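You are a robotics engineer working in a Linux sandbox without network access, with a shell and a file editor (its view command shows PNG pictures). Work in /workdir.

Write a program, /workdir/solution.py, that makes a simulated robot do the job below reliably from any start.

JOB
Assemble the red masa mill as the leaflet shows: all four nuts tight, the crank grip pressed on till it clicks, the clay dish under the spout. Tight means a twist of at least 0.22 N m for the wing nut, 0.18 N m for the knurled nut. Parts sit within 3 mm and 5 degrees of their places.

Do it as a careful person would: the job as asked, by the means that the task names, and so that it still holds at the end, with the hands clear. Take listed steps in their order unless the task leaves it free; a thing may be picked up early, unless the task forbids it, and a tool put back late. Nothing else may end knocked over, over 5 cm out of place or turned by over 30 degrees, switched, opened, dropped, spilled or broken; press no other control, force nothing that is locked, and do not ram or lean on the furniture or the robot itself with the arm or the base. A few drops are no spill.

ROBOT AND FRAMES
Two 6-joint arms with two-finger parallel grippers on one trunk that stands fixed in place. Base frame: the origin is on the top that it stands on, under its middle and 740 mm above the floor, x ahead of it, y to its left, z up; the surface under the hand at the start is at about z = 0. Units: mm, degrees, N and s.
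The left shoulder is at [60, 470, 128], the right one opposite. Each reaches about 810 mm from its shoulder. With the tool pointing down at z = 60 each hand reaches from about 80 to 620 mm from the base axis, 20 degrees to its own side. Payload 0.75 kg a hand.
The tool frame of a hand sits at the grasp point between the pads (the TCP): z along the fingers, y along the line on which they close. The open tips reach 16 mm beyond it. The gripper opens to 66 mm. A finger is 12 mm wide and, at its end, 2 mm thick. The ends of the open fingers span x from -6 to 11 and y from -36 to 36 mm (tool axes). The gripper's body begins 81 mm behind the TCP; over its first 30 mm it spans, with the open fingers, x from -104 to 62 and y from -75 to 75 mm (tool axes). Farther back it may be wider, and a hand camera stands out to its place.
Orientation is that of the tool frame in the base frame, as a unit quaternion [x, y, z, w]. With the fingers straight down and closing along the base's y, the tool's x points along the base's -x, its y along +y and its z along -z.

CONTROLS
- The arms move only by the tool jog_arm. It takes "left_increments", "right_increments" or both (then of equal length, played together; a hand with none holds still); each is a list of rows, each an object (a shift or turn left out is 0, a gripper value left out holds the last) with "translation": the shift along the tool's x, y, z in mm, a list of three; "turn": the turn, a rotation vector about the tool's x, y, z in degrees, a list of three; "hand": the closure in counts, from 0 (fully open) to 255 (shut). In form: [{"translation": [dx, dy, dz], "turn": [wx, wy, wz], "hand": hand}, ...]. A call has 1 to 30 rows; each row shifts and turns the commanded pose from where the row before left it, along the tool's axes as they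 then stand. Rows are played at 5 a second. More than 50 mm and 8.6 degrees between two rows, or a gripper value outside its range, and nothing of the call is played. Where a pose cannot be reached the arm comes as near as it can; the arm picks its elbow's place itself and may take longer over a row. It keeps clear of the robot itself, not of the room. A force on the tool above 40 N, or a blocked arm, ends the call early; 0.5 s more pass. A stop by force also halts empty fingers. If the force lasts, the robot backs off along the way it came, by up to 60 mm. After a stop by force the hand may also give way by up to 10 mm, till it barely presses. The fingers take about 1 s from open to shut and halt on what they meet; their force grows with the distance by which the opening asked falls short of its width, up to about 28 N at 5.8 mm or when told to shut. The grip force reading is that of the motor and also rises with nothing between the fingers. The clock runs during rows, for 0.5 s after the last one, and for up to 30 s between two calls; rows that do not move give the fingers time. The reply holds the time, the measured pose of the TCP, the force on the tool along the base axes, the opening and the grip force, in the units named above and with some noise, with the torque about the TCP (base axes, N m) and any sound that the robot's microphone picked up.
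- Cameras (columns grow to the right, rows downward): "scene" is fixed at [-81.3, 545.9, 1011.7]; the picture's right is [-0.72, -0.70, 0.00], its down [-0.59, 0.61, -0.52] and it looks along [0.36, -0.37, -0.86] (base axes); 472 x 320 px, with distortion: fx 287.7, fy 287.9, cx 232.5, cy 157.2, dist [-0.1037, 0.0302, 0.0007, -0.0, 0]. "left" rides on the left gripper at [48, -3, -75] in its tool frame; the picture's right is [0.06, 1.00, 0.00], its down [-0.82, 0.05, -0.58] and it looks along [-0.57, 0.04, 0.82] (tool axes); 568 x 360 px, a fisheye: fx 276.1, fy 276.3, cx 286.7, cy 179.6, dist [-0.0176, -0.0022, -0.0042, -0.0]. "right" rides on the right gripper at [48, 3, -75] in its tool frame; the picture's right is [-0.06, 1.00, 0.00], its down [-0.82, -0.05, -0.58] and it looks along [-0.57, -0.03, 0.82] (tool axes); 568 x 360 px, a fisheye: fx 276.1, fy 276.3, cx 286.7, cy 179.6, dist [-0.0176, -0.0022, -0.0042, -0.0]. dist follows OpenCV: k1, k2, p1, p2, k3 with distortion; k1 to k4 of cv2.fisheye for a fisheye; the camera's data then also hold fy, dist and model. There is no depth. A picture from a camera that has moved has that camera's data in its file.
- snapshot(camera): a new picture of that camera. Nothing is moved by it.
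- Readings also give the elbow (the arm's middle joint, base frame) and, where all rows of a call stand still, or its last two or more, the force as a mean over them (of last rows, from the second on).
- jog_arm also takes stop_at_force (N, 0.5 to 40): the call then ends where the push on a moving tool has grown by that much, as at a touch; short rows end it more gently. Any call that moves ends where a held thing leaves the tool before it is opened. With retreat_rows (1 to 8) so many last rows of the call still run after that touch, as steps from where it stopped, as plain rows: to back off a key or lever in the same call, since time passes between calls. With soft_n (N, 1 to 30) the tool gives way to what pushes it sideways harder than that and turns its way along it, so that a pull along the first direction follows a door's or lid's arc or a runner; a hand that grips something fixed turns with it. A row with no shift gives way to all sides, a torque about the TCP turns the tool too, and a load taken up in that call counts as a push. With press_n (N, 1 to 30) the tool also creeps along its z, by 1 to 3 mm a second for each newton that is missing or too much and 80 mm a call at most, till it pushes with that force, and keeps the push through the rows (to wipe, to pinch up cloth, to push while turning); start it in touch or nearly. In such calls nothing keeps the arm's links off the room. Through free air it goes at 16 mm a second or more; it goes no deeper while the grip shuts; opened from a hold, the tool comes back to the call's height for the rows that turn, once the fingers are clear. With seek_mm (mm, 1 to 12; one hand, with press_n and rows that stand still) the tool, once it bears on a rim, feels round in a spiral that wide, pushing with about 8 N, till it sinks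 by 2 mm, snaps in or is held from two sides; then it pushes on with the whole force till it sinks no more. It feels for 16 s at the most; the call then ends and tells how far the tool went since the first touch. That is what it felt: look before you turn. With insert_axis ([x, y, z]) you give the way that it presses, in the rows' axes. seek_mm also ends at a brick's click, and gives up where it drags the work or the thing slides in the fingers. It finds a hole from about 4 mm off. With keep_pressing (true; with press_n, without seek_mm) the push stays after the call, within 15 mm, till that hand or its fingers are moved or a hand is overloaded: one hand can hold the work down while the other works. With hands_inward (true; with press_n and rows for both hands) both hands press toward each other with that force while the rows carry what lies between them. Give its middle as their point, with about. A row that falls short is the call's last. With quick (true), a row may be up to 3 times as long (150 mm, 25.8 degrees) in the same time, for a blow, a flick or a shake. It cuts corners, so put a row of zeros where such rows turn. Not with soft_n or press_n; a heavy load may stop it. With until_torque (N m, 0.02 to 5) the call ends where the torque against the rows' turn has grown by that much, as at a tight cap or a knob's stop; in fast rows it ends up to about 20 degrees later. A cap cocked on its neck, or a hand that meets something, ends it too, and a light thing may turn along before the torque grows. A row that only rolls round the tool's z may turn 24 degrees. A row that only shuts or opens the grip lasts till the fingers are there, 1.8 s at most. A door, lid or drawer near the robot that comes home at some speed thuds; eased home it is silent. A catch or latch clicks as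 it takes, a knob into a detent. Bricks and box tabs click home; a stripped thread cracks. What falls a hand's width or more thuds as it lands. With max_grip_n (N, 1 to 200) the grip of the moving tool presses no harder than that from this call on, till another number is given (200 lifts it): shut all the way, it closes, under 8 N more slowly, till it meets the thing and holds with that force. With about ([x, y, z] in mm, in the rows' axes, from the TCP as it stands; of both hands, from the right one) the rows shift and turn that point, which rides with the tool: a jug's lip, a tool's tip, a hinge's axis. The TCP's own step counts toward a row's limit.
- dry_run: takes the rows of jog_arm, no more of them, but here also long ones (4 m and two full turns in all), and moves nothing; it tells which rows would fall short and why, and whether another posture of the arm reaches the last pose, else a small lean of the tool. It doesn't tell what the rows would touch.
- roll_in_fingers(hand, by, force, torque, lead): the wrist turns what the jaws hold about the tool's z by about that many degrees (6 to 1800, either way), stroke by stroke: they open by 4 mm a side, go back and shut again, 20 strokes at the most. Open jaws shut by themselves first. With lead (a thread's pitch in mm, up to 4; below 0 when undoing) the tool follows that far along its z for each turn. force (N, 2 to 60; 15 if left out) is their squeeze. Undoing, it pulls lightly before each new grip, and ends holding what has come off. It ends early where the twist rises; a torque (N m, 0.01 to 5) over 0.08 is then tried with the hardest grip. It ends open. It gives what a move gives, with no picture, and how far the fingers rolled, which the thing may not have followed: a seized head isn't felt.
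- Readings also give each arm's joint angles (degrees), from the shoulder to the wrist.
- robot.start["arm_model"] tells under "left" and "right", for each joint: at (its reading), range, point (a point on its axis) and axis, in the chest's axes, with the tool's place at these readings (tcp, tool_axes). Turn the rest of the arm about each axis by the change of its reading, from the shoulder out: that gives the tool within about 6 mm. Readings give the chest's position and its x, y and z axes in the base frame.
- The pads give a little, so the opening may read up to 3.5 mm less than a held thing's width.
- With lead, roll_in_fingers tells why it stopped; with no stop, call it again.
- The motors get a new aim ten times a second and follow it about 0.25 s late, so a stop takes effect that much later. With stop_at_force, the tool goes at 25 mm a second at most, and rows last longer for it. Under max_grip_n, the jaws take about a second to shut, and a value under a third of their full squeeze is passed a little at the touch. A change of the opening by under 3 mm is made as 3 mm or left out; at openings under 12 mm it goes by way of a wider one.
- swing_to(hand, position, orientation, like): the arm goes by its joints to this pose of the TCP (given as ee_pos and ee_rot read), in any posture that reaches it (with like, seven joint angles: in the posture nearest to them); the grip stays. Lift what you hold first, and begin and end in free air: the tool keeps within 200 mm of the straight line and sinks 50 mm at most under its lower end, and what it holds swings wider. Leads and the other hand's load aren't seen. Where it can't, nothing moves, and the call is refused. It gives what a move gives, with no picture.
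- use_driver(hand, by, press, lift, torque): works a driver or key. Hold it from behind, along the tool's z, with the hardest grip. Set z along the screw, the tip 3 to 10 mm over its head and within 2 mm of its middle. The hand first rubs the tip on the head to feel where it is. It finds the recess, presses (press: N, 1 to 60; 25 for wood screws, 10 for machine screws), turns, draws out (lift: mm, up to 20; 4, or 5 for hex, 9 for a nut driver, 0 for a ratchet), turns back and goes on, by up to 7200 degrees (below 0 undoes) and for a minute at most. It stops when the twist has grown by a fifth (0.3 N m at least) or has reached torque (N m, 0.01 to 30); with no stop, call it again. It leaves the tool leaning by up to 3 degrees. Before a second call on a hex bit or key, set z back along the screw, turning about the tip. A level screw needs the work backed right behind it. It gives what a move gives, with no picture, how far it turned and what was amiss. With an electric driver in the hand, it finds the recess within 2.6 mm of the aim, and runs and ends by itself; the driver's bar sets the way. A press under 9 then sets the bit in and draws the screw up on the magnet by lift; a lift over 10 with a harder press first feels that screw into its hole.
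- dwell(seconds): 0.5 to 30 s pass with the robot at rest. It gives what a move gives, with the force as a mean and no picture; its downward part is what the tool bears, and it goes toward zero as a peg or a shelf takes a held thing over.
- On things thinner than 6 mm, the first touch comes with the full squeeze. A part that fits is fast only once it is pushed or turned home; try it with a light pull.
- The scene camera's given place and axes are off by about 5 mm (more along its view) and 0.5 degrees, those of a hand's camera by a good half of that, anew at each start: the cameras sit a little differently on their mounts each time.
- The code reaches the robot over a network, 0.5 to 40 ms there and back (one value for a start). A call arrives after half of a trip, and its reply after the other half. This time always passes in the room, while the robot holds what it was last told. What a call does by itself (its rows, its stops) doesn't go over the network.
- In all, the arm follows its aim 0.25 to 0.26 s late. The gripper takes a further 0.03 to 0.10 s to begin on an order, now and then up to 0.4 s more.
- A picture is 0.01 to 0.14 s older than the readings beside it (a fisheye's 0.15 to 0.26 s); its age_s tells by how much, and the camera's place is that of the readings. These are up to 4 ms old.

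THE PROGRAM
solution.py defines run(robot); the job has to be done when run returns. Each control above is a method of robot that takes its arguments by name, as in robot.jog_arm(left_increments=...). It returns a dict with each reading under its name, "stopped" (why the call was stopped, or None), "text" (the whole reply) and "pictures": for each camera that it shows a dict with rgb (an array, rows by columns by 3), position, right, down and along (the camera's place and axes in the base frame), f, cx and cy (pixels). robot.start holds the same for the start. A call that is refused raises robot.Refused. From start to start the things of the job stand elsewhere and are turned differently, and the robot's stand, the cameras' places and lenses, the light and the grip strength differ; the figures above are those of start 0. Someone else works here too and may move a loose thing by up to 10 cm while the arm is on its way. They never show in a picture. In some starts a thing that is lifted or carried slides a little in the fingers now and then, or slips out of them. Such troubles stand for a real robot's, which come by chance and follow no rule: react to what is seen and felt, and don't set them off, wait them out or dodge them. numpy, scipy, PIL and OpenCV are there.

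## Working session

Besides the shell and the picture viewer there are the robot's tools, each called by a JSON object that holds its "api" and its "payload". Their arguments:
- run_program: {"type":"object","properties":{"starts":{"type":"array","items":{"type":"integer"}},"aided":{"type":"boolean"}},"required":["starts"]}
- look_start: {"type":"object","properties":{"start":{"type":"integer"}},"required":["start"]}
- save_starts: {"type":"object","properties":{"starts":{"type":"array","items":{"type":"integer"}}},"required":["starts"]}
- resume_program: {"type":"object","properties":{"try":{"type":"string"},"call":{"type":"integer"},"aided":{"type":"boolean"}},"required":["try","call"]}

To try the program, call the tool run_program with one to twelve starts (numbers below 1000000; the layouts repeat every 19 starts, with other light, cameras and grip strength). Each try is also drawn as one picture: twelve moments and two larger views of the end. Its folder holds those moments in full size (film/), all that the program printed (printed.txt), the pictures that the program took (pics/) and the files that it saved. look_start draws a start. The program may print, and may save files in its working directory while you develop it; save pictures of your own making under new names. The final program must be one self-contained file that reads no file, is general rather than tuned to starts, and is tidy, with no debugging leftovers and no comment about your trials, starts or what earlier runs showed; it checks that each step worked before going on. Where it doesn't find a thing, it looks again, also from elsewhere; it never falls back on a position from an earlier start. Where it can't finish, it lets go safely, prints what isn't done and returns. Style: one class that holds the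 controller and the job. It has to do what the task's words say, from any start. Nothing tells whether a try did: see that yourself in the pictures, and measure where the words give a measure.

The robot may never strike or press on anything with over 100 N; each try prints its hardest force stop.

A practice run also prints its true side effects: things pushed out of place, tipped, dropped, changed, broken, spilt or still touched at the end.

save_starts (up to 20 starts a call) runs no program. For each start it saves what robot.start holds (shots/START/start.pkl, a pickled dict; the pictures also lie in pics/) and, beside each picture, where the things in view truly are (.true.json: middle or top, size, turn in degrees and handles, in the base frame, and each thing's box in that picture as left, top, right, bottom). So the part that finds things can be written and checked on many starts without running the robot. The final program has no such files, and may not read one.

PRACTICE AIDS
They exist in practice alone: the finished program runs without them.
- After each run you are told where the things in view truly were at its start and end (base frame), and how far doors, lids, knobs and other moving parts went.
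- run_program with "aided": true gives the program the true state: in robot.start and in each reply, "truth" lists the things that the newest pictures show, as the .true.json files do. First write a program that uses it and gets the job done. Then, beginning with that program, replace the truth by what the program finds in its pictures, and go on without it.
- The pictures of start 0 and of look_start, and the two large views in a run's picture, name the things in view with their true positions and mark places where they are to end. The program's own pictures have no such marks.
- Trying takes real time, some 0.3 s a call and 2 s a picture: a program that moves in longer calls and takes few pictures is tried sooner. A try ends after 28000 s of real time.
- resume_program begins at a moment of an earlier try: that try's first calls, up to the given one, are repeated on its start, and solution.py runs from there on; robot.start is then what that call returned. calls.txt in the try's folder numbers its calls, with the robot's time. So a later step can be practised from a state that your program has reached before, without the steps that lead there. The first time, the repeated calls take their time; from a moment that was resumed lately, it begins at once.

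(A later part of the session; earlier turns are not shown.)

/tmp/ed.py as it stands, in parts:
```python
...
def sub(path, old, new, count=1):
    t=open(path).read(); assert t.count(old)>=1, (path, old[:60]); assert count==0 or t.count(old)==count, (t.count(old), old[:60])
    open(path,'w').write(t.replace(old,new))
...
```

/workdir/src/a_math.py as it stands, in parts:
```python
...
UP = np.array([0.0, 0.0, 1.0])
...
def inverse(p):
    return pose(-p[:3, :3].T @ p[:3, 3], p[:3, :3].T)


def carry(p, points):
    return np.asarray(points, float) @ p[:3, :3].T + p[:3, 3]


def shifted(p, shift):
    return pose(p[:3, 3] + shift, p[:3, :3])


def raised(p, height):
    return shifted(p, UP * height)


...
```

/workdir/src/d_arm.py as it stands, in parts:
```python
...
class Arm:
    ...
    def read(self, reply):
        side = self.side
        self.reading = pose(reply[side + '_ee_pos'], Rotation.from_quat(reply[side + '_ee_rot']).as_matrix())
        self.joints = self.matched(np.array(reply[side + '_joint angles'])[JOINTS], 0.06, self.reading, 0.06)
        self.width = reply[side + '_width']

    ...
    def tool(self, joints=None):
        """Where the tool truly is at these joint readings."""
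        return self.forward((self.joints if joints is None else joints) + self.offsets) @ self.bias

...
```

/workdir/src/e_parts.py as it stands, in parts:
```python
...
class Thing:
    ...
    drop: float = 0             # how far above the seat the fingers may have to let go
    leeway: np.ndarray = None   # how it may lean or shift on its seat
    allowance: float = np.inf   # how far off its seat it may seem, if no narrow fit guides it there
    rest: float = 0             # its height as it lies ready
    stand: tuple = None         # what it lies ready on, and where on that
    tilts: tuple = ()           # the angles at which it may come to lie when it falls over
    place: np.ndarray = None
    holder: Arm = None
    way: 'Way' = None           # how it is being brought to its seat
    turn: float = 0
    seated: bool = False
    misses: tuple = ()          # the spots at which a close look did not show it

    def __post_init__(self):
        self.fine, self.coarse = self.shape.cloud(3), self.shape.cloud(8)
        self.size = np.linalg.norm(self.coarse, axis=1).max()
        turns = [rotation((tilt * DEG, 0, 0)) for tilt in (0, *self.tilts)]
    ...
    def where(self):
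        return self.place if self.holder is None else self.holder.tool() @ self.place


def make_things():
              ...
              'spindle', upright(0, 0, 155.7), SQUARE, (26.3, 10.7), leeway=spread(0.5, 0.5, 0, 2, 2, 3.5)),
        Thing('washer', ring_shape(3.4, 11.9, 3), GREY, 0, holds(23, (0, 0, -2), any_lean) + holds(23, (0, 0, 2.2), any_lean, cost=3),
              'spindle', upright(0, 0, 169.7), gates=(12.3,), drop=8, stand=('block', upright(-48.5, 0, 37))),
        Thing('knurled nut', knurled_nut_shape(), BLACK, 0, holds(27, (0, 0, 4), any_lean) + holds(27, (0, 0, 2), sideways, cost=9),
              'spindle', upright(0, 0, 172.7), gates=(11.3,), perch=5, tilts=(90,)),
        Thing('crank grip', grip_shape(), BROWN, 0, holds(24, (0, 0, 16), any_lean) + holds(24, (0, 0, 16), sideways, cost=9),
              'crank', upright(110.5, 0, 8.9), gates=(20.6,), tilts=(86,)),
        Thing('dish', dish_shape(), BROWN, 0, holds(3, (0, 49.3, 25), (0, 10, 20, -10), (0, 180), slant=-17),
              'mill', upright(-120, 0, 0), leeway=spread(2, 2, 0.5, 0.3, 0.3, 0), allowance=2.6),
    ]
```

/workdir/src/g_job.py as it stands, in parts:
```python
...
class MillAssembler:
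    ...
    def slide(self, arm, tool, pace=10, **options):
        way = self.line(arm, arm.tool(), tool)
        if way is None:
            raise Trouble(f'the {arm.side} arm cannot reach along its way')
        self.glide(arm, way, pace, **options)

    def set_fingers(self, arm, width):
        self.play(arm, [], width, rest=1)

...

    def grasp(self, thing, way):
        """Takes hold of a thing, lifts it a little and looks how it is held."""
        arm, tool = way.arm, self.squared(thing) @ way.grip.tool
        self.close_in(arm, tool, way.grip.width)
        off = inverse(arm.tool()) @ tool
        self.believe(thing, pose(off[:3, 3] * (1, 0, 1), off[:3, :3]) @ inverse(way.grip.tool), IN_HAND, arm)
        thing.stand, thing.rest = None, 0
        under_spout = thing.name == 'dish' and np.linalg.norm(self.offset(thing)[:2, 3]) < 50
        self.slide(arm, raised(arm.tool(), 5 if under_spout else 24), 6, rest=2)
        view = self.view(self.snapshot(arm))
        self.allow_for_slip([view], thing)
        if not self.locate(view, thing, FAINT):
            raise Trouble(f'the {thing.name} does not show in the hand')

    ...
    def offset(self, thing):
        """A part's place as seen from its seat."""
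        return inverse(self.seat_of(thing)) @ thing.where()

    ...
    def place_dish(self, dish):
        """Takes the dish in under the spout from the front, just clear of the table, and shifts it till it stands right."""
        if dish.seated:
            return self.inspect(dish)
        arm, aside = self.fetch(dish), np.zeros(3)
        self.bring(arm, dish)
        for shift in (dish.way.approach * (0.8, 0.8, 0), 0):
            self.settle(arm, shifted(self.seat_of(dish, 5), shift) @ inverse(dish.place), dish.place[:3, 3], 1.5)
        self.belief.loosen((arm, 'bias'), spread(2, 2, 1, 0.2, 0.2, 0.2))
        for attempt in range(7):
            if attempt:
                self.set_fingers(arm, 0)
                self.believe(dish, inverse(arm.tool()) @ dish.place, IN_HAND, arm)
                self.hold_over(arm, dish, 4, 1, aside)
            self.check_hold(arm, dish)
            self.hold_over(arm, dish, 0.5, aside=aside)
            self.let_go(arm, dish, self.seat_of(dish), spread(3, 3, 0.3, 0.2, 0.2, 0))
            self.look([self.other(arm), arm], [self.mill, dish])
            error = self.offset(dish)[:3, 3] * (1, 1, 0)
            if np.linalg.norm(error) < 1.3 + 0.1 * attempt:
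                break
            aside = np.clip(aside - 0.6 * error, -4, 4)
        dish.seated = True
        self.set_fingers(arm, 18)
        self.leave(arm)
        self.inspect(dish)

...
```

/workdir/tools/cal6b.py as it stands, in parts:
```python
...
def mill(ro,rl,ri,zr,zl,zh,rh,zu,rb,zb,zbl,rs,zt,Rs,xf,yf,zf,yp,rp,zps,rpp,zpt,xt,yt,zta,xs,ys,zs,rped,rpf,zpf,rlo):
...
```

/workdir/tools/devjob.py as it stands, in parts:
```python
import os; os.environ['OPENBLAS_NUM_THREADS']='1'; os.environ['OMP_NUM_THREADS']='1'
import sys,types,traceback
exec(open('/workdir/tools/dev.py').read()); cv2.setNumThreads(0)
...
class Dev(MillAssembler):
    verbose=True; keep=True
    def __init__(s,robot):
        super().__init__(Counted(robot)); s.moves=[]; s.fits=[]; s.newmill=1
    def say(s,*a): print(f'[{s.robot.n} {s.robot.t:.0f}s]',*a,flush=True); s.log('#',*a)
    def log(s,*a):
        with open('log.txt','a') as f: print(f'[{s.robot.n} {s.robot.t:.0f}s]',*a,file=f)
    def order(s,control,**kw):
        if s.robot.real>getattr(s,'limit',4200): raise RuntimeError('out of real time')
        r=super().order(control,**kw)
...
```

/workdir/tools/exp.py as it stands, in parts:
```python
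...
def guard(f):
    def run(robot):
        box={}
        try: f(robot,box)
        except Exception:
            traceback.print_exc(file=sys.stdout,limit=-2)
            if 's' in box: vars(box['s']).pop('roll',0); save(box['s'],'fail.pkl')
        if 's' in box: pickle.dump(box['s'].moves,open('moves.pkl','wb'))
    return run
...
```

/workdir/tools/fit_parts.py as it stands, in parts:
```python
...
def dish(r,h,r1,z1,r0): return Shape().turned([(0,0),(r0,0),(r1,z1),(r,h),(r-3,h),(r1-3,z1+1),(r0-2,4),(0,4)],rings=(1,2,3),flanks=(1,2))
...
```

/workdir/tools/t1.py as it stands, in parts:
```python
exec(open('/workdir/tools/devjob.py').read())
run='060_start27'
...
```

{"api": "run_program", "payload": {"starts": [31,50,69,43,62,88], "aided": true}}

```text
start 31: the program ran to its end; ended at 308 s after 173 calls; force stops 0; side effects: none; picture: runs/063_start31/film.png
truly, at the start (base frame, mm): bronze bush middle [303.0, -48.0, 11.0], turned -70.0 degrees; mill spindle middle [134.0, -230.0, 98.0], turned -76.0 degrees; masa wiper middle [288.0, 165.0, 9.0], turned -20.0 degrees; grinding plate middle [213.0, 318.0, 12.0], turned -103.0 degrees; corn hopper middle [450.0, 555.0, 35.0], turned -97.0 degrees; feed worm middle [357.0, -198.0, 17.0], turned -67.0 degrees; ring gasket middle [246.0, 504.0, 16.0], turned -67.0 degrees; upper plate middle [449.0, 367.0, 15.0], turned -92.0 degrees; bearing bridge middle [623.0, -120.0, 7.0], turned -64.0 degrees; nylon bush middle [224.0, -209.0, 12.0], turned -72.0 degrees; mill crank middle [444.0, -120.0, 15.0], turned -125.0 degrees; crank washer middle [122.0, -181.0, 39.0], turned -76.0 degrees; clay dish middle [281.0, -309.0, 19.0], turned -97.0 degrees; wing nut middle [279.0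, -118.0, 10.0], turned -31.0 degrees; wing nut middle [166.0, 53.0, 10.0], turned 14.0 degrees; wing nut middle [167.0, -77.0, 10.0], turned 40.0 degrees
truly, at the end (base frame, mm): bronze bush middle [303.0, -48.0, 11.0], turned -70.0 degrees; mill spindle middle [134.0, -230.0, 98.0], turned -76.0 degrees; masa wiper middle [134.0, 253.0, 9.0], turned -120.0 degrees; grinding plate middle [213.0, 318.0, 12.0], turned -103.0 degrees; corn hopper middle [450.0, 555.0, 35.0], turned -97.0 degrees; feed worm middle [357.0, -198.0, 17.0], turned -67.0 degrees; ring gasket middle [246.0, 504.0, 16.0], turned -67.0 degrees; upper plate middle [449.0, 367.0, 15.0], turned -92.0 degrees; bearing bridge middle [623.0, -120.0, 7.0], turned -64.0 degrees; mill crank middle [444.0, -120.0, 15.0], turned -125.0 degrees; crank washer middle [122.0, -181.0, 39.0], turned -76.0 degrees; clay dish middle [276.0, 90.0, 19.0], turned 91.0 degrees; wing nut middle [279.0, -118.0, 10.0], turned -31.0 degrees; wing nut middle [145.0, 46.0, 10.0], turned -5.0 degrees; knurled nut middle [279.0, 25.0, 9.0], turned -108.0 degrees; crank grip middle [461.0, 14.0, 21.0], turned -103.0 degrees
3 troubles; The mill is assembled. / VERDICT [('bronze bush', [303.0, -48.0, 11.0], 0.0, 0, -70.0), ('mill spindle', [134.0, -230.0, 98.0], 7.0, 0, /

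start 50: the program ran to its end; ended at 294 s after 173 calls; force stops 0; side effects: none; picture: runs/063_start50/film.png
truly, at the start (base frame, mm): bronze bush middle [303.0, -48.0, 11.0], turned -70.0 degrees; mill spindle middle [134.0, -230.0, 98.0], turned -76.0 degrees; masa wiper middle [288.0, 165.0, 9.0], turned -20.0 degrees; grinding plate middle [213.0, 318.0, 12.0], turned -103.0 degrees; corn hopper middle [450.0, 555.0, 35.0], turned -97.0 degrees; feed worm middle [357.0, -198.0, 17.0], turned -67.0 degrees; ring gasket middle [246.0, 504.0, 16.0], turned -67.0 degrees; upper plate middle [449.0, 368.0, 15.0], turned -92.0 degrees; bearing bridge middle [623.0, -120.0, 7.0], turned -64.0 degrees; nylon bush middle [224.0, -209.0, 12.0], turned -72.0 degrees; mill crank middle [444.0, -120.0, 15.0], turned -125.0 degrees; crank washer middle [122.0, -181.0, 39.0], turned -76.0 degrees; clay dish middle [282.0, -309.0, 19.0], turned -97.0 degrees; wing nut middle [279.0, -118.0, 10.0], turned -31.0 degrees; wing nut middle [166.0, 53.0, 10.0], turned 14.0 degrees; wing nut middle [167.0, -77.0, 10.0], turned 40.0 degrees
truly, at the end (base frame, mm): bronze bush middle [303.0, -48.0, 11.0], turned -70.0 degrees; mill spindle middle [134.0, -230.0, 98.0], turned -76.0 degrees; masa wiper middle [134.0, 252.0, 9.0], turned -118.0 degrees; grinding plate middle [213.0, 318.0, 12.0], turned -103.0 degrees; corn hopper middle [450.0, 555.0, 35.0], turned -97.0 degrees; feed worm middle [357.0, -198.0, 17.0], turned -67.0 degrees; ring gasket middle [246.0, 504.0, 16.0], turned -67.0 degrees; upper plate middle [449.0, 368.0, 15.0], turned -92.0 degrees; bearing bridge middle [623.0, -120.0, 7.0], turned -64.0 degrees; nylon bush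 middle [224.0, -209.0, 12.0], turned -72.0 degrees; mill crank middle [444.0, -120.0, 15.0], turned -125.0 degrees; crank washer middle [122.0, -181.0, 39.0], turned -76.0 degrees; clay dish middle [275.0, 90.0, 19.0], turned 76.0 degrees; wing nut middle [279.0, -118.0, 10.0], turned -31.0 degrees; wing nut middle [123.0, 66.0, 7.0], turned 86.0 degrees; wing nut middle [167.0, -77.0, 10.0], turned 40.0 degrees
2 troubles; The mill is assembled. / VERDICT [('bronze bush', [303.0, -48.0, 11.0], 0.0, 0, -70.0), ('mill spindle', [134.0, -230.0, 98.0], 7.0, 0, /

start 69: the program ran to its end; ended at 405 s after 262 calls; force stops 0; side effects: none; picture: runs/063_start69/film.png
truly, at the start (base frame, mm): bronze bush middle [303.0, -48.0, 11.0], turned -70.0 degrees; mill spindle middle [134.0, -230.0, 98.0], turned -76.0 degrees; masa wiper middle [288.0, 165.0, 9.0], turned -20.0 degrees; grinding plate middle [213.0, 318.0, 12.0], turned -103.0 degrees; corn hopper middle [450.0, 555.0, 35.0], turned -97.0 degrees; feed worm middle [357.0, -198.0, 17.0], turned -67.0 degrees; ring gasket middle [246.0, 504.0, 16.0], turned -67.0 degrees; upper plate middle [449.0, 368.0, 15.0], turned -92.0 degrees; bearing bridge middle [623.0, -120.0, 7.0], turned -64.0 degrees; nylon bush middle [224.0, -209.0, 12.0], turned -72.0 degrees; mill crank middle [444.0, -120.0, 15.0], turned -125.0 degrees; crank washer middle [122.0, -181.0, 39.0], turned -76.0 degrees; clay dish middle [282.0, -309.0, 19.0], turned -97.0 degrees; wing nut middle [279.0, -118.0, 10.0], turned -31.0 degrees; wing nut middle [166.0, 53.0, 10.0], turned 14.0 degrees; wing nut middle [167.0, -77.0, 10.0], turned 40.0 degrees
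truly, at the end (base frame, mm): bronze bush middle [303.0, -48.0, 11.0], turned -70.0 degrees; mill spindle middle [134.0, -230.0, 98.0], turned -76.0 degrees; masa wiper middle [133.0, 253.0, 9.0], turned -119.0 degrees; grinding plate middle [213.0, 318.0, 12.0], turned -103.0 degrees; corn hopper middle [450.0, 555.0, 35.0], turned -97.0 degrees; feed worm middle [357.0, -198.0, 17.0], turned -67.0 degrees; ring gasket middle [246.0, 504.0, 16.0], turned -67.0 degrees; upper plate middle [449.0, 368.0, 15.0], turned -92.0 degrees; bearing bridge middle [623.0, -120.0, 7.0], turned -64.0 degrees; nylon bush middle [224.0, -209.0, 12.0], turned -72.0 degrees; mill crank middle [444.0, -120.0, 15.0], turned -125.0 degrees; clay dish middle [209.0, 133.0, 19.0], turned -5.0 degrees; wing nut middle [279.0, -118.0, 10.0], turned -31.0 degrees; wing nut middle [167.0, -77.0, 10.0], turned 40.0 degrees; knurled nut middle [281.0, 17.0, 9.0], turned -97.0 degrees; crank grip middle [461.0, 14.0, 21.0], turned -103.0 degrees
21 troubles; Not done: relative / VERDICT [('bronze bush', [303.0, -48.0, 11.0], 0.0, 0, -70.0), ('mill spindle', [134.0, -230.0, 98.0], 7.0, 0, /

start 43: the program ran to its end; ended at 303 s after 173 calls; force stops 1, the hardest at 61 N; side effects: none; picture: runs/063_start43/film.png
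truly, at the start (base frame, mm): bronze bush middle [336.0, -58.0, 11.0], turned -87.0 degrees; mill spindle middle [224.0, -331.0, 98.0], turned -121.0 degrees; masa wiper middle [238.0, 162.0, 9.0], turned -33.0 degrees; grinding plate middle [220.0, 318.0, 12.0], turned -105.0 degrees; corn hopper middle [453.0, 546.0, 35.0], turned -82.0 degrees; feed worm middle [367.0, -200.0, 17.0], turned -85.0 degrees; ring gasket middle [257.0, 490.0, 16.0], turned -100.0 degrees; upper plate middle [452.0, 352.0, 15.0], turned -90.0 degrees; bearing bridge middle [557.0, -201.0, 7.0], turned -103.0 degrees; nylon bush middle [260.0, -176.0, 12.0], turned -96.0 degrees; mill crank middle [442.0, -125.0, 15.0], turned -94.0 degrees; crank washer middle [250.0, -288.0, 39.0], turned -121.0 degrees; clay dish middle [394.0, -305.0, 19.0], turned -114.0 degrees; wing nut middle [345.0, -108.0, 10.0], turned -35.0 degrees; wing nut middle [141.0, -27.0, 10.0], turned -20.0 degrees; wing nut middle [204.0, -179.0, 10.0], turned 0.0 degrees
truly, at the end (base frame, mm): bronze bush middle [336.0, -58.0, 11.0], turned -87.0 degrees; mill spindle middle [224.0, -331.0, 98.0], turned -121.0 degrees; masa wiper middle [193.0, -78.0, 9.0], turned -90.0 degrees; grinding plate middle [220.0, 318.0, 12.0], turned -105.0 degrees; corn hopper middle [453.0, 546.0, 35.0], turned -82.0 degrees; feed worm middle [367.0, -200.0, 17.0], turned -85.0 degrees; ring gasket middle [257.0, 490.0, 16.0], turned -100.0 degrees; upper plate middle [452.0, 352.0, 15.0], turned -90.0 degrees; bearing bridge middle [557.0, -201.0, 7.0], turned -103.0 degrees; nylon bush middle [260.0, -176.0, 12.0], turned -96.0 degrees; mill crank middle [442.0, -125.0, 15.0], turned -94.0 degrees; clay dish middle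 [275.0, 90.0, 19.0], turned 105.0 degrees; wing nut middle [345.0, -108.0, 10.0], turned -35.0 degrees; wing nut middle [141.0, -27.0, 10.0], turned -20.0 degrees; wing nut middle [204.0, -179.0, 10.0], turned 0.0 degrees; knurled nut middle [281.0, -19.0, 9.0], turned -59.0 degrees
1 troubles; The mill is assembled. / VERDICT [('bronze bush', [336.0, -58.0, 11.0], 0.0, 0, -87.0), ('mill spindle', [224.0, -331.0, 98.0], 7.0, 0, /

start 62: the program ran to its end; ended at 332 s after 207 calls; force stops 1, the hardest at 46 N; side effects: none; picture: runs/063_start62/film.png
truly, at the start (base frame, mm): bronze bush middle [336.0, -58.0, 11.0], turned -87.0 degrees; mill spindle middle [224.0, -331.0, 98.0], turned -121.0 degrees; masa wiper middle [238.0, 162.0, 9.0], turned -33.0 degrees; grinding plate middle [220.0, 318.0, 12.0], turned -105.0 degrees; corn hopper middle [453.0, 546.0, 35.0], turned -82.0 degrees; feed worm middle [367.0, -200.0, 17.0], turned -85.0 degrees; ring gasket middle [257.0, 490.0, 16.0], turned -100.0 degrees; upper plate middle [452.0, 352.0, 15.0], turned -90.0 degrees; bearing bridge middle [557.0, -201.0, 7.0], turned -103.0 degrees; nylon bush middle [260.0, -176.0, 12.0], turned -96.0 degrees; mill crank middle [442.0, -125.0, 15.0], turned -94.0 degrees; crank washer middle [250.0, -288.0, 39.0], turned -121.0 degrees; clay dish middle [394.0, -305.0, 19.0], turned -114.0 degrees; wing nut middle [345.0, -108.0, 10.0], turned -35.0 degrees; wing nut middle [141.0, -27.0, 10.0], turned -20.0 degrees; wing nut middle [204.0, -179.0, 10.0], turned 0.0 degrees
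truly, at the end (base frame, mm): bronze bush middle [336.0, -58.0, 11.0], turned -87.0 degrees; masa wiper middle [192.0, -79.0, 9.0], turned -90.0 degrees; grinding plate middle [220.0, 318.0, 12.0], turned -105.0 degrees; corn hopper middle [453.0, 546.0, 35.0], turned -82.0 degrees; feed worm middle [367.0, -200.0, 17.0], turned -85.0 degrees; ring gasket middle [257.0, 490.0, 16.0], turned -100.0 degrees; upper plate middle [452.0, 352.0, 15.0], turned -90.0 degrees; bearing bridge middle [557.0, -201.0, 7.0], turned -103.0 degrees; nylon bush middle [260.0, -176.0, 12.0], turned -96.0 degrees; mill crank middle [442.0, -125.0, 15.0], turned -94.0 degrees; clay dish middle [276.0, 90.0, 19.0], turned 94.0 degrees; wing nut middle [345.0, -108.0, 10.0], turned -35.0 degrees; wing nut middle [141.0, -27.0, 10.0], turned -20.0 degrees; wing nut middle [204.0, -179.0, 10.0], turned 0.0 degrees; knurled nut middle [281.0, -19.0, 9.0], turned -59.0 degrees; crank grip middle [464.0, 1.0, 21.0], turned -114.0 degrees
2 troubles; The mill is assembled. / VERDICT [('bronze bush', [336.0, -58.0, 11.0], 0.0, 0, -87.0), ('mill spindle', [224.0, -331.0, 98.0], 7.0, 0, /

start 88: the program ran to its end; ended at 381 s after 261 calls; force stops 0; side effects: none; picture: runs/063_start88/film.png
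truly, at the start (base frame, mm): bronze bush middle [303.0, -48.0, 11.0], turned -70.0 degrees; mill spindle middle [134.0, -230.0, 98.0], turned -76.0 degrees; masa wiper middle [288.0, 165.0, 9.0], turned -20.0 degrees; grinding plate middle [213.0, 318.0, 12.0], turned -103.0 degrees; corn hopper middle [450.0, 555.0, 35.0], turned -97.0 degrees; feed worm middle [357.0, -198.0, 17.0], turned -67.0 degrees; ring gasket middle [246.0, 504.0, 16.0], turned -67.0 degrees; upper plate middle [449.0, 368.0, 15.0], turned -92.0 degrees; bearing bridge middle [623.0, -120.0, 7.0], turned -64.0 degrees; nylon bush middle [224.0, -209.0, 12.0], turned -72.0 degrees; mill crank middle [444.0, -120.0, 15.0], turned -125.0 degrees; crank washer middle [122.0, -181.0, 39.0], turned -76.0 degrees; clay dish middle [282.0, -309.0, 19.0], turned -97.0 degrees; wing nut middle [279.0, -118.0, 10.0], turned -31.0 degrees; wing nut middle [166.0, 53.0, 10.0], turned 14.0 degrees; wing nut middle [167.0, -77.0, 10.0], turned 40.0 degrees
truly, at the end (base frame, mm): bronze bush middle [303.0, -48.0, 11.0], turned -70.0 degrees; mill spindle middle [134.0, -230.0, 98.0], turned -76.0 degrees; masa wiper middle [133.0, 254.0, 9.0], turned -120.0 degrees; grinding plate middle [213.0, 318.0, 12.0], turned -103.0 degrees; corn hopper middle [450.0, 555.0, 35.0], turned -97.0 degrees; feed worm middle [357.0, -198.0, 17.0], turned -67.0 degrees; ring gasket middle [246.0, 504.0, 16.0], turned -67.0 degrees; upper plate middle [449.0, 368.0, 15.0], turned -92.0 degrees; bearing bridge middle [623.0, -120.0, 7.0], turned -64.0 degrees; nylon bush middle [224.0, -209.0, 12.0], turned -72.0 degrees; mill crank middle [444.0, -120.0, 15.0], turned -125.0 degrees; crank washer middle [122.0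, -181.0, 39.0], turned -76.0 degrees; clay dish middle [275.0, 92.0, 19.0], turned -165.0 degrees; wing nut middle [279.0, -118.0, 10.0], turned -31.0 degrees; wing nut middle [117.0, 3.0, 7.0], turned -23.0 degrees; wing nut middle [167.0, -77.0, 10.0], turned 40.0 degrees
21 troubles; Not done: closed / VERDICT [('bronze bush', [303.0, -48.0, 11.0], 0.0, 0, -70.0), ('mill spindle', [134.0, -230.0, 98.0], 7.0, 0, /
```

```bash
cd /workdir; for d in runs/063*; do echo == $d; grep -v "^\[.*ck " $d/out.txt | cut -c1-150 | grep -v ratings | grep -v VERDICT; done
```

```text
== runs/063_start31
[59 140s] wiper at [130. 250.]
[59 140s] dish [ 276. -312.] r 4.4 20@-44 -> 20@106 drop 0.0 
[83 181s]   held [-0.2  0.1  1.1] tilt 0.3
[86 182s]  dish True [-0.3 -1.2] ([275.0, 89.0], 56.0)
[90 185s]  inspect [ 0.   1.5  0.  -0.  -0.3 -0. ] [([275.0, 89.0], [0.0, 39.0], 56.0, 0)]
[90 185s] AGAIN
[90 185s] RELATIVE
[90 185s] dish [269.  87.] l 1.0 17@75 -> 17@-75 drop 0.0 
Trouble: the left arm stopped: stopped in row 14 (left hand): the arm was blocked; the commanded pose is now the measured one
[102 210s]  RECOVER {'put_back': False} [(7.0, 'dish'), (18.6, None)]
Trouble: the left arm stopped: stopped in row 5 (left hand): the held thing left the tool; the commanded pose is now the measured one
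[105 213s]  RECOVER {'put_back': True} [(0.0, 'dish'), (18.6, None)]
[109 216s] RELATIVE
Trouble: the dish has not come to rest on its seat
[116 224s]  RECOVER {'put_back': False} [(66.1, None), (28.7, None)]
[120 228s] RELATIVE
[120 228s]  FIND dish
[145 267s]  found [222.3  64.7  -1.2] yaw 0.0 tilt 0.1
[145 267s] dish [222.  65.] l 0.5 17@-105 -> 17@-75 drop 0.0 
[163 303s]   held [0.1 0.  0.4] tilt 0.1
[166 304s]  dish True [0.1 0.5] ([276.0, 90.0], 91.0)
[170 306s]  inspect [ 0.4  0.   0.3 -0.4 -0.1  0. ] [([276.0, 90.0], [0.0, 39.0], 91.0, 0)]
The mill is assembled.
== runs/063_start43
[59 138s] wiper at [198.81 -81.12]
[59 138s] dish [ 394. -307.] r 4.4 20@-59 -> 20@106 drop 0.0 
[85 187s]   held [ 0.2 -0.2  0.6] tilt 0.3
[88 189s]  dish True [ 1.  -0.9] ([276.0, 89.0], 55.0)
[97 197s]   held [-0.7  0.5  0.7] tilt 0.7
[100 198s]  dish True [-0.   0.5] ([275.0, 90.0], 55.0)
[104 200s]  inspect [ 1.6 -1.3  0.8 -0.3 -0.2 -0. ] [([275.0, 90.0], [0.0, 39.0], 55.0, 0)]
[104 200s] AGAIN
[104 200s] RELATIVE
[104 200s] dish [279.  90.] l 0.6 17@-60 -> 17@-75 drop 0.0 
Trouble: the left arm stopped: stopped in row 10 (left hand): the force on the tool passed its limit at 61 N (the readings are from after the stop); t
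[116 224s]  RECOVER {'put_back': False} [(9.6, 'dish'), (18.6, None)]
[120 227s] RELATIVE
[120 227s]  FIND dish
[146 267s]  found [239.3 103.1  -1.3] yaw -0.0 tilt 0.1
[146 267s] dish [239. 103.] l 0.4 17@-120 -> 17@-75 drop 0.0 
[163 297s]   held [ 0.3 -0.2 -0.2] tilt 0.2
[166 298s]  dish True [ 0.2 -0.5] ([275.0, 90.0], 105.0)
[170 302s]  inspect [ 0.2 -1.2  0.4 -0.1 -0.1  0. ] [([275.0, 90.0], [0.0, 39.0], 105.0, 0)]
The mill is assembled.
== runs/063_start50
[57 134s] wiper at [130. 250.]
[57 134s] RELATIVE
[57 134s] dish [ 275. -311.] r 4.4 20@-44 -> 20@106 drop 0.0 
[84 178s]   held [ 1.4 -0.4  0.5] tilt 0.1
[87 179s]  dish True [ 0.4 -0.9] ([275.0, 89.0], 55.0)
[91 182s]  inspect [ 0.1  1.   0.  -0.1 -0.2 -0. ] [([275.0, 89.0], [0.0, 39.0], 55.0, 0)]
[91 182s] AGAIN
[91 182s] dish [270.  87.] l 1.0 17@75 -> 17@-75 drop 0.0 
Trouble: the left arm stopped: stopped in row 12 (left hand): the held thing left the tool; the commanded pose is now the measured one
[103 205s]  RECOVER {'put_back': False} [(0.0, 'dish'), (18.3, None)]
Trouble: the dish has not come to rest on its seat
[114 216s]  RECOVER {'put_back': True} [(65.9, None), (28.5, None)]
[118 220s]  FIND dish
[143 258s]  found [213.7  52.2  -0.4] yaw -0.0 tilt 0.1
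[143 258s] dish [214.  52.] l 0.5 17@-105 -> 17@-75 drop 0.0 
[163 289s]   held [-0.4  0.2  0.1] tilt 0.1
[166 290s]  dish True [-0.4 -0.3] ([275.0, 90.0], 76.0)
[170 292s]  inspect [ 0.2 -0.9  0.  -0.3 -0.1  0. ] [([275.0, 90.0], [0.0, 39.0], 76.0, 0)]
The mill is assembled.
== runs/063_start62
[58 136s] wiper at [198.81 -81.12]
[58 136s] RELATIVE
[58 136s] dish [ 393. -307.] r 4.4 20@-59 -> 20@106 drop 0.0 
[84 179s]   held [-0.3 -0.3  0.1] tilt 0.3
[87 180s]  dish True [-1.8  0.4] ([273.0, 91.0], 55.0)
[95 186s]  dish True [-1.7  0.5] ([273.0, 91.0], 56.0)
[101 191s]  dish True [-0.9  0.7] ([273.0, 91.0], 56.0)
[105 193s]  inspect [ 1.5 -0.9  0.3 -0.1 -0.2 -0. ] [([273.0, 91.0], [0.0, 39.0], 56.0, 0)]
[105 193s] AGAIN
[105 193s] dish [279.  89.] l 0.6 17@-60 -> 17@-75 drop 0.0 
[117 215s]  SLIP [ 0.  -0.  -4.8  0.   0.   0. ]
Trouble: the left arm stopped: stopped in row 10 (left hand): the force on the tool passed its limit at 46 N (the readings are from after the stop); t
[119 223s]  RECOVER {'put_back': False} [(9.8, 'dish'), (18.5, None)]
Trouble: the dish has not come to rest on its seat
[130 236s]  RECOVER {'put_back': True} [(66.1, None), (28.3, None)]
[134 239s]  FIND dish
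[159 279s]  found [240.8 115.1  -1.7] yaw -0.0 tilt 0.1
[159 279s] dish [241. 115.] l 0.4 17@-120 -> 17@-75 drop 0.0 
[183 315s]   held [0.4 0.  1.1] tilt 0.1
[186 316s]  dish True [-1.3  0.5] ([273.0, 91.0], 94.0)
[197 326s]   held [ 0.7 -0.3  0.4] tilt 0.1
[200 327s]  dish True [ 1.1 -0.1] ([276.0, 90.0], 94.0)
[204 330s]  inspect [ 0.6 -0.7 -0.   0.2 -0.  -0. ] [([276.0, 90.0], [0.0, 39.0], 94.0, 0)]
The mill is assembled.
== runs/063_start69
[59 136s] wiper at [130. 250.]
[59 136s] dish [ 276. -311.] r 4.4 20@-44 -> 20@106 drop 0.0 
[85 184s]   held [0.4 0.2 1.5] tilt 0.3
[88 185s]  dish True [0.  1.6] ([275.0, 91.0], 56.0)
[104 201s]   held [ 0.5 -1.5  0.5] tilt 0.3
[107 202s]  dish True [-1.7 -1. ] ([273.0, 89.0], 57.0)
[114 208s]   held [ 1.2 -0.4  0.9] tilt 0.2
[117 209s]  dish True [2.5 1.3] ([277.0, 91.0], 57.0)
[131 222s]   held [-0.4 -1.3  0.4] tilt 0.4
[134 223s]  dish True [-1.1 -0.5] ([274.0, 90.0], 58.0)
Trouble: the dish has not come to rest on its seat
[138 226s]  RECOVER {'put_back': False} [(65.8, None), (18.2, None)]
[143 231s] dish [268.  90.] l 1.0 17@75 -> 17@-75 drop 0.0 
Trouble: the left arm stopped: stopped in row 11 (left hand): the held thing left the tool; the commanded pose is now the measured one
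[158 256s]  RECOVER {'put_back': True} [(0.0, 'dish'), (28.3, None)]
Trouble: the dish has not come to rest on its seat
[169 268s]  RECOVER {'put_back': False} [(65.5, None), (38.1, None)]
[173 271s]  FIND dish
[198 310s]  found [220.3  60.    0.1] yaw 0.2 tilt 0.0
[198 310s] dish [220.  60.] l 0.5 17@-105 -> 17@-75 drop 0.0 
[216 339s]   held [ 0.1 -0.2  0.8] tilt 0.2
[219 340s]  dish True [-0.5 -0.1] ([274.0, 90.0], 69.0)
[223 343s]  inspect [-0.5 -0.3 -0.4 -0.2 -0.1 -0. ] [([274.0, 90.0], [0.0, 39.0], 69.0, 0)]
[223 343s] AGAIN
[223 343s] RELATIVE
[223 343s] dish [270.  88.] l 1.0 17@-30 -> 17@-75 drop 0.0 
Trouble: the left arm stopped: stopped in row 14 (left hand): the held thing left the tool; the commanded pose is now the measured one
[234 367s]  RECOVER {'put_back': False} [(0.0, 'dish'), (66.1, None)]
[238 370s] RELATIVE
[238 370s]  FIND dish
Trouble: out of real time
[259 405s]  RECOVER {'put_back': True} [(65.8, None), (66.1, None)]
Trouble: out of real time
[259 405s]  RECOVER {'put_back': False} [(65.8, None), (66.1, None)]
Trouble: out of real time
[259 405s]  RECOVER {'put_back': True} [(65.8, None), (66.1, None)]
Trouble: out of real time
[259 405s]  RECOVER {'put_back': False} [(65.8, None), (66.1, None)]
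Trouble: out of real time
[259 405s]  RECOVER {'giving_up': True} [(65.8, None), (66.1, None)]
Trouble: out of real time
[259 405s]  RECOVER {'put_back': False} [(65.8, None), (66.1, None)]
Trouble: out of real time
[259 405s]  RECOVER {'put_back': True} [(65.8, None), (66.1, None)]
Trouble: out of real time
[259 405s]  RECOVER {'put_back': False} [(65.8, None), (66.1, None)]
Trouble: out of real time
[259 405s]  RECOVER {'put_back': True} [(65.8, None), (66.1, None)]
Trouble: out of real time
[259 405s]  RECOVER {'put_back': False} [(65.8, None), (66.1, None)]
Trouble: out of real time
[259 405s] RELATIVE
[259 405s]  FIND dish
Trouble: out of real time
[259 405s]  RECOVER {'put_back': False} [(65.8, None), (66.1, None)]
Trouble: out of real time
[259 405s]  RECOVER {'put_back': True} [(65.8, None), (66.1, None)]
Trouble: out of real time
[259 405s]  RECOVER {'put_back': False} [(65.8, None), (66.1, None)]
Trouble: out of real time
[259 405s]  RECOVER {'put_back': True} [(65.8, None), (66.1, None)]
Trouble: out of real time
[259 405s]  RECOVER {'put_back': False} [(65.8, None), (66.1, None)]
Trouble: out of real time
Not done: relative
== runs/063_start88
[59 137s] wiper at [130. 250.]
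[59 137s] RELATIVE
[59 137s] dish [ 275. -311.] r 4.4 20@-44 -> 20@106 drop 0.0 
[86 182s]   held [-0.5 -0.   0.9] tilt 0.1
[89 183s]  dish True [-1.5  0.3] ([273.0, 90.0], 58.0)
[98 191s]  dish True [0.6 1.9] ([275.0, 92.0], 56.0)
[109 200s]  dish True [-1.2  1.9] ([273.0, 92.0], 56.0)
[117 206s]  dish True [-0.6  2.2] ([274.0, 92.0], 54.0)
[125 212s]  dish True [-1.7  2. ] ([273.0, 92.0], 55.0)
[132 217s]  dish True [-1.2  0.9] ([273.0, 91.0], 55.0)
Trouble: the dish has not come to rest on its seat
[136 220s]  RECOVER {'put_back': False} [(65.8, None), (18.7, None)]
[141 225s] RELATIVE
[141 225s] dish [268.  89.] l 1.0 17@75 -> 17@-75 drop 0.0 
Trouble: the left arm stopped: stopped in row 12 (left hand): the arm was blocked; the commanded pose is now the measured one
[152 247s]  RECOVER {'put_back': True} [(4.2, 'dish'), (28.6, None)]
Trouble: the left arm stopped: stopped in row 5 (left hand): the held thing left the tool; the commanded pose is now the measured one
[155 250s]  RECOVER {'put_back': False} [(0.0, 'dish'), (28.6, None)]
[159 253s] RELATIVE
[159 253s]  FIND dish
[185 294s]  found [204.7  81.9  -1.2] yaw -0.0 tilt 0.1
[185 294s] dish [205.  82.] l 0.5 17@-120 -> 17@-75 drop 0.0 
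[194 308s]  SLIP [ 0.9 -0.   4.3 -0.  -7.  -0. ]
[208 334s]   held [ 0.3 -0.   0.7] tilt 0.3
[211 335s]  dish True [-0.9  2.6] ([275.0, 93.0], -167.0)
[218 340s]  dish True [ 2.6 -2.5] ([278.0, 88.0], -165.0)
[230 351s]  dish True [-1.2  1.1] ([274.0, 92.0], -166.0)
[242 361s]  dish True [ 0.1 -1.2] ([276.0, 89.0], -165.0)
[251 368s]  dish True [-0.5  1. ] ([275.0, 92.0], -165.0)
[255 370s]  inspect [ 0.5  0.4  0.2 -0.6  0.2  0. ] [([275.0, 92.0], [0.0, 39.0], -165.0, 0)]
[255 370s] AGAIN
[255 370s] dish [271.  89.] l 1.0 17@-30 -> 17@-75 drop 0.0 
Trouble: out of real time
[258 379s]  RECOVER {'put_back': False} [(15.4, None), (65.6, None)]
Trouble: out of real time
[258 379s]  RECOVER {'put_back': True} [(15.4, None), (65.6, None)]
Trouble: out of real time
[258 379s]  RECOVER {'put_back': False} [(15.4, None), (65.6, None)]
Trouble: out of real time
[258 379s]  RECOVER {'put_back': True} [(15.4, None), (65.6, None)]
Trouble: out of real time
[258 379s]  RECOVER {'put_back': False} [(15.4, None), (65.6, None)]
Trouble: out of real time
[258 379s]  RECOVER {'giving_up': True} [(15.4, None), (65.6, None)]
Trouble: out of real time
[258 379s]  RECOVER {'put_back': False} [(15.4, None), (65.6, None)]
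Trouble: out of real time
[258 379s]  RECOVER {'put_back': True} [(15.4, None), (65.6, None)]
Trouble: out of real time
[258 379s]  RECOVER {'put_back': False} [(15.4, None), (65.6, None)]
Trouble: out of real time
[258 379s]  RECOVER {'put_back': True} [(15.4, None), (65.6, None)]
Trouble: out of real time
[258 379s]  RECOVER {'put_back': False} [(15.4, None), (65.6, None)]
Trouble: out of real time
[258 379s] dish [271.  89.] l 1.3 17@-60 -> 17@-75 drop 0.0 
Trouble: out of real time
[258 379s]  RECOVER {'put_back': False} [(15.4, None), (65.6, None)]
Trouble: out of real time
[258 379s]  RECOVER {'put_back': True} [(15.4, None), (65.6, None)]
Trouble: out of real time
[258 379s]  RECOVER {'put_back': False} [(15.4, None), (65.6, None)]
Trouble: out of real time
[258 379s]  RECOVER {'put_back': True} [(15.4, None), (65.6, None)]
Trouble: out of real time
[258 379s]  RECOVER {'put_back': False} [(15.4, None), (65.6, None)]
Trouble: out of real time
Not done: closed
```

```bash
cd /workdir; ls runs/063_start31 runs/063_start31/pics | head -40; head -c 1500 runs/063_start31/calls.txt; echo; cat runs/063_start31/pics/$(ls runs/063_start31/pics | grep json | sed -n 5p) | head -c 900; echo; for d in runs/061*; do grep " ck " $d/out.txt | tail -1; done; sed -n 1,187p src/d_arm.py | grep -n "def read" -A22
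```

```text
runs/063_start31:
calls.txt
ck_01.pkl
ck_02.pkl
ck_03.pkl
ck_04.pkl
film
film.png
fits
log.txt
moves.pkl
out.txt
pics
printed.txt
solution.py

runs/063_start31/pics:
000_left.json
000_left.png
000_right.json
000_right.png
000_scene.json
000_scene.png
006_right.json
006_right.png
008_right.json
008_right.png
011_right.json
011_right.png
013_right.json
013_right.png
016_right.json
016_right.png
020_left.json
020_left.png
022_left.json
022_left.png
025_left.json
025_left.png
027_left.json
1 1.5 s swing_to
2 2.3 s swing_to
3 4.9 s jog_arm
4 8.3 s jog_arm
5 8.4 s snapshot
6 10.8 s jog_arm
7 10.8 s snapshot
8 13.4 s jog_arm
9 13.5 s snapshot
10 16.1 s jog_arm
11 16.1 s snapshot
12 18.7 s jog_arm
13 18.8 s snapshot
14 21.4 s jog_arm
15 24.2 s jog_arm
16 24.2 s snapshot
17 27.0 s jog_arm
18 27.0 s snapshot
19 30.3 s jog_arm
20 30.3 s snapshot
21 33.1 s jog_arm
22 33.1 s snapshot
23 36.0 s jog_arm
24 36.0 s snapshot
25 38.4 s jog_arm
26 38.4 s snapshot
27 43.7 s jog_arm
28 43.7 s snapshot
29 50.7 s jog_arm
30 51.4 s jog_arm
31 51.5 s snapshot
32 58.4 s jog_arm
33 59.4 s jog_arm
34 59.4 s snapshot
35 63.2 s jog_arm
36 63.3 s snapshot
37 66.5 s jog_arm
38 70.2 s jog_arm
39 70.2 s snapshot
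40 73.8 s jog_arm
41 73.9 s snapshot
42 79.6 s jog_arm
43 79.6 s snapshot
44 83.9 s jog_arm
45 84.0 s snapshot
46 116.9 s jog_arm
47 118.1 s jog_arm
48 122.6 s jog_arm
49 122.7 s snapshot
50 124.5 s jog_arm
51 125.9 s jog_arm
52 126.8 s jog_arm
53 128.8 s jog_arm
54 128.8 s snapshot
55 135.0 s jog_arm
56 135.0 s snapshot
57 136.9 s jog_arm
58 138.3 s jog_arm
59 139.6 s jog_arm
60 146.6 s jog_arm
61 148.0 s jog_arm
62 151.4 s jog_arm
63 151.5 s snapshot
64 153.5 s jog_arm
65 154.8 s jog_arm
66 155.8 s jog_arm
67 156.7 s jog_arm
68 157.7 s jog_arm
69 159.4 s jog_arm
70 159.5 s snapshot
71 167.1 s jog_arm
72 168.4 s jog_arm
73 171.8 s jog_arm
74 171.9 s snapshot
75 171.9 s snapshot
76 174.0 s jog_arm
77 176.6 s jog_arm
78 176.6 s snapshot
79 176.7 s snapshot
80 178.3 s jog_arm
81 179.2 
{"position": [286.9, -190.6, 313.2], "right": [-0.7387, 0.674, 0.0068], "down": [0.5186, 0.562, 0.6445], "along": [0.4306, 0.4796, -0.7646], "f": 276.1, "cx": 286.7, "cy": 179.6, "fy": 276.3, "dist": [-0.0176, -0.0022, -0.0042, -0.0], "model": "fisheye", "age_s": 0.182}
[1151 1995s] ck 30 call 1151 cpu 312 real 2423
[1468 2463s] ck 30 call 1468 cpu 372 real 3105
[1341 2208s] ck 30 call 1341 cpu 327 real 2830
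[1446 2407s] ck 30 call 1446 cpu 356 real 2858
[1513 2421s] ck 30 call 1513 cpu 321 real 3243
[1265 2167s] ck 30 call 1265 cpu 344 real 2611
[1253 2119s] ck 30 call 1253 cpu 324 real 2656
[1636 2606s] ck 30 call 1636 cpu 365 real 3210
[1409 2327s] ck 30 call 1409 cpu 350 real 2768
[562 977s] ck 14 call 562 cpu 165 real 1013
90:    def read(self, reply):
91-        side = self.side
92-        self.reading = pose(reply[side + '_ee_pos'], Rotation.from_quat(reply[side + '_ee_rot']).as_matrix())
93-        self.joints = self.matched(np.array(reply[side + '_joint angles'])[JOINTS], 0.06, self.reading, 0.06)
94-        self.width = reply[side + '_width']
95-
96-    def matched(self, joints, joint_error, reading, turn_error):
97-        """The joints that agree best with both their own rough readings and that of the tool."""
98-        tool = self.forward(joints)
99-        moves = adjoint(inverse(tool)) @ self.twists(joints)
100-        weight = np.linalg.inv(spread(0.1, 0.1, 0.1, turn_error, turn_error, turn_error))
101-        return joints + np.linalg.solve(moves.T @ weight @ moves + np.eye(6) / joint_error ** 2,
102-                                        moves.T @ weight @ to_twist(inverse(tool) @ reading))
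103-
104-    def chain(self, joints):
105-        frames = [np.eye(4)]
106-        for point, axis, angle in zip(self.points, self.axes, (joints - self.zero) * DEG):
107-            turn = rotation(axis * angle)
108-            frames.append(frames[-1] @ pose(point - turn @ point, turn))
109-        return frames
110-
111-    def forward(self, joints):
112-        return self.chain(joints)[-1] @ self.rest
```

```bash
cd /workdir; cat tools/ed.py; cat tools/dev.py | head -40; cat > /tmp/p.py <<'EOF'
exec(open('tools/ed.py').read())
sub(G,'''        under_spout = thing.name == 'dish' and np.linalg.norm(self.offset(thing)[:2, 3]) < 50
        self.slide(arm, raised(arm.tool(), 5 if under_spout else 24), 6, rest=2)
''','''        if thing.name == 'dish':
            self.draw_out(arm, thing)
        self.slide(arm, raised(arm.tool(), 24), 6, rest=2)
''')
sub(G,'''    def grasp(self, thing, way):''','''    def draw_out(self, arm, dish):
        """A dish that stands under the spout has to come out to the front before it can be lifted."""
        x, y, _ = carry(inverse(self.mill.place), dish.where()[:3, 3])
        if -175 < x < 0 and abs(y) < 100:
            for shift in (5 * UP, self.mill.place[:3, 0] * (-182 - x)):
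                self.slide(arm, shifted(arm.tool(), shift), 6)

    def grasp(self, thing, way):''')
sub(G,'for attempt in range(7):\n            if attempt:\n                self.set_fingers(arm, 0)','for attempt in range(10):\n            if attempt:\n                self.set_fingers(arm, 0)')
sub(G,'< 1.3 + 0.1 * attempt','< 1.4 + 0.1 * attempt')
sub(G,'aside - 0.6 * error','aside - 0.4 * error')
sub('src/e_parts.py','allowance=2.6','allowance=6')
EOF
python /tmp/p.py; grep -n "draw_out" src/g_job.py; head -30 src/a_math.py
```

```text
import re
def sub(path, old, new, count=1):
    t=open(path).read(); assert t.count(old)>=1, (path, old[:60]); assert count==0 or t.count(old)==count, (t.count(old), old[:60])
    open(path,'w').write(t.replace(old,new))
def method(name, new, path='/workdir/src/g_job.py'):
    """replace a method (with its decorator) by new text"""
    t=open(path).read()
    m=re.search(r'(    @[\w.()=]+\n)?    def '+name+r'\(.*?(?=\n\n    (def |@|# )|\n\n\n|\n?\Z)',t,re.S); assert m,name
    open(path,'w').write(t[:m.start()]+new.strip('\n')+t[m.end():] if new.strip() else t[:m.start()]+t[m.end():].lstrip('\n'))
G='/workdir/src/g_job.py'
import glob as _g, pickle, json, sys, time
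for _f in sorted(_g.glob('/workdir/src/*.py')): exec(compile(open(_f).read(),_f,'exec'))
sys.path.insert(0,'/workdir/tools')
from base import readlog
np.set_printoptions(precision=2,suppress=True,linewidth=220)
def draw(v,items,box,size=600,gain=1.4):
    x,y,h=box; k=size/(2*h); M=np.array([[k,0,-(x-h)*k],[0,k,-(y-h)*k]])
    src=v.rgb
    im=cv2.warpAffine(np.ascontiguousarray(src[:,:,::-1]).astype(np.uint8),M,(size,size),flags=cv2.INTER_CUBIC); im=(255*(im/255.)**(1/gain)).astype(np.uint8)
    for uv,col in items:
        for p in (uv-[x-h,y-h])*k:
            if np.isfinite(p).all() and abs(p).max()<1e4: cv2.circle(im,(int(round(p[0])),int(round(p[1]))),1,col,-1)
    return im
def sheet(ims,cols,dst='/workdir/v/a.png'):
    ims=list(ims)
    while len(ims)%cols: ims.append(ims[0]*0)
    cv2.imwrite(dst,np.vstack([np.hstack(ims[i:i+cols]) for i in range(0,len(ims),cols)]))
def overlay(v,sh,rel,size=450,pad=1.3,text='',others=(),dots=True):
    P,T=v.visible(sh,rel,others)
    if len(P)<2: return np.zeros((size,size,3),np.uint8)
    uv=v.project(carry(rel,P)); c=(uv.max(0)+uv.min(0))/2; h=max((uv.max(0)-uv.min(0)).max()/2*pad,12)
    im=draw(v,[(uv,(255,0,255))] if dots else [],(c[0],c[1],h),size); cv2.putText(im,text,(4,14),0,0.5,(0,255,255)); return im
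def shots_of(run):
    """(index, side, picture, last reading) for each snapshot of a logged run"""
    L=readlog(f'/workdir/runs/{run}/log.pkl'); last=L[0][2]; out=[]
    for i,(n,kw,r,dt) in enumerate(L):
        if n=='snapshot': out.append((i,kw['camera'],r['pictures'][kw['camera']],last))
        elif 'left_ee_pos' in r: last=r
    return L[0][2],out
722:    def draw_out(self, arm, dish):
737:            self.draw_out(arm, thing)
import collections
import dataclasses
import functools
import itertools

import cv2
import numpy as np
from scipy.sparse.csgraph import dijkstra
from scipy.spatial import ConvexHull, cKDTree
from scipy.spatial.transform import Rotation

# ----------------------------------------------------------------------------------------------
# Poses: 4 x 4 matrices in millimetres. A twist is a shift (mm) and a rotation vector (rad).
# ----------------------------------------------------------------------------------------------

UP = np.array([0.0, 0.0, 1.0])
DEG = np.pi / 180


def rotation(vector):
    return cv2.Rodrigues(np.asarray(vector, float))[0]


def rotation_vector(matrix):
    return Rotation.from_matrix(matrix[:3, :3]).as_rotvec()


def pose(position=(0, 0, 0), axes=None):
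    out = np.eye(4)
    out[:3, 3] = position
```

```bash
cd /workdir; cp -r src old/src_063; cat > tools/build.py <<'EOF'
import glob,sys
src=''.join(open(f).read() for f in sorted(glob.glob('/workdir/src/*.py')))
if sys.argv[1]=='tidy':
    out=src+'\n\ndef run(robot):\n    MillAssembler(robot).run()\n'
else:
    dev=open('/workdir/tools/devjob.py').read().split('\n',3)[3].replace('verbose=True; keep=True','verbose=True; keep=False')
    out=("import os; os.environ['OPENBLAS_NUM_THREADS']='1'; os.environ['OMP_NUM_THREADS']='1'\n"+src+
     '\n\nimport pickle,sys,time,traceback,contextlib\ncv2.setNumThreads(0)\nnp.set_printoptions(precision=2,suppress=True,linewidth=220)\n'+dev+'''
def run(robot):
    with open('out.txt','w',buffering=1) as o, contextlib.redirect_stdout(o):
        s=Dev(robot); s.run()
    L=open('out.txt').read().split('\\n'); print(sum('Trouble' in l for l in L),'troubles;',L[-2][:110])
''')
open('/workdir/solution.py','w').write(out)
EOF
python tools/build.py logged; sed -n '/^import pickle,sys/,/^class Counted/p' solution.py; python - <<'EOF'
import ast,builtins,symtable
t=open('/workdir/solution.py').read()
g={}; exec(compile(t,'s','exec'),g)
def walk(tab):
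    for s in tab.get_symbols():
        if s.is_global() and s.is_referenced() and s.get_name() not in g and not hasattr(builtins,s.get_name()): print('undefined',tab.get_name(),s.get_name())
    for c in tab.get_children(): walk(c)
walk(symtable.symtable(t,'s','exec'))
EOF
sed -n '/def checkpoint/,+2p' solution.py
```

```text
import pickle,sys,time,traceback,contextlib
cv2.setNumThreads(0)
np.set_printoptions(precision=2,suppress=True,linewidth=220)
import io
class Counted:
undefined top angle
undefined locate draw
    def checkpoint(s,name):
        s.absolute=s.robot.n+getattr(s,'base',0); save(s,f'ck_{name}.pkl'); s.say('ck',name,'call',s.robot.n+getattr(s,'base',0),'cpu %.0f real %.0f'%(time.process_time(),s.robot.real))
    @classmethod
```

```bash
cd /workdir; sed -i "s/    way: 'Way' = None           # how/    way: object = None          # how/" src/e_parts.py; python tools/build.py logged; python -c "
g={}; exec(open('/workdir/solution.py').read(),g); print(len(g['make_things']()))"; ls runs | grep -E "^(059|060|061)" | sed 's/_start/ /' | awk '{printf "%s:%s(%d) ",$1,$2,$2%19}'
```

```text
20
059:0(0) 059:1(1) 059:2(2) 059:3(3) 059:4(4) 059:5(5) 059:6(6) 059:7(7) 059:8(8) 059:9(9) 060:19(0) 060:21(2) 060:22(3) 060:23(4) 060:25(6) 060:26(7) 060:27(8) 060:28(9) 060:29(10) 060:30(11) 061:31(12) 061:32(13) 061:33(14) 061:34(15) 061:35(16) 061:36(17) 061:37(18) 061:39(1) 061:43(5) 061:46(8) 
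```

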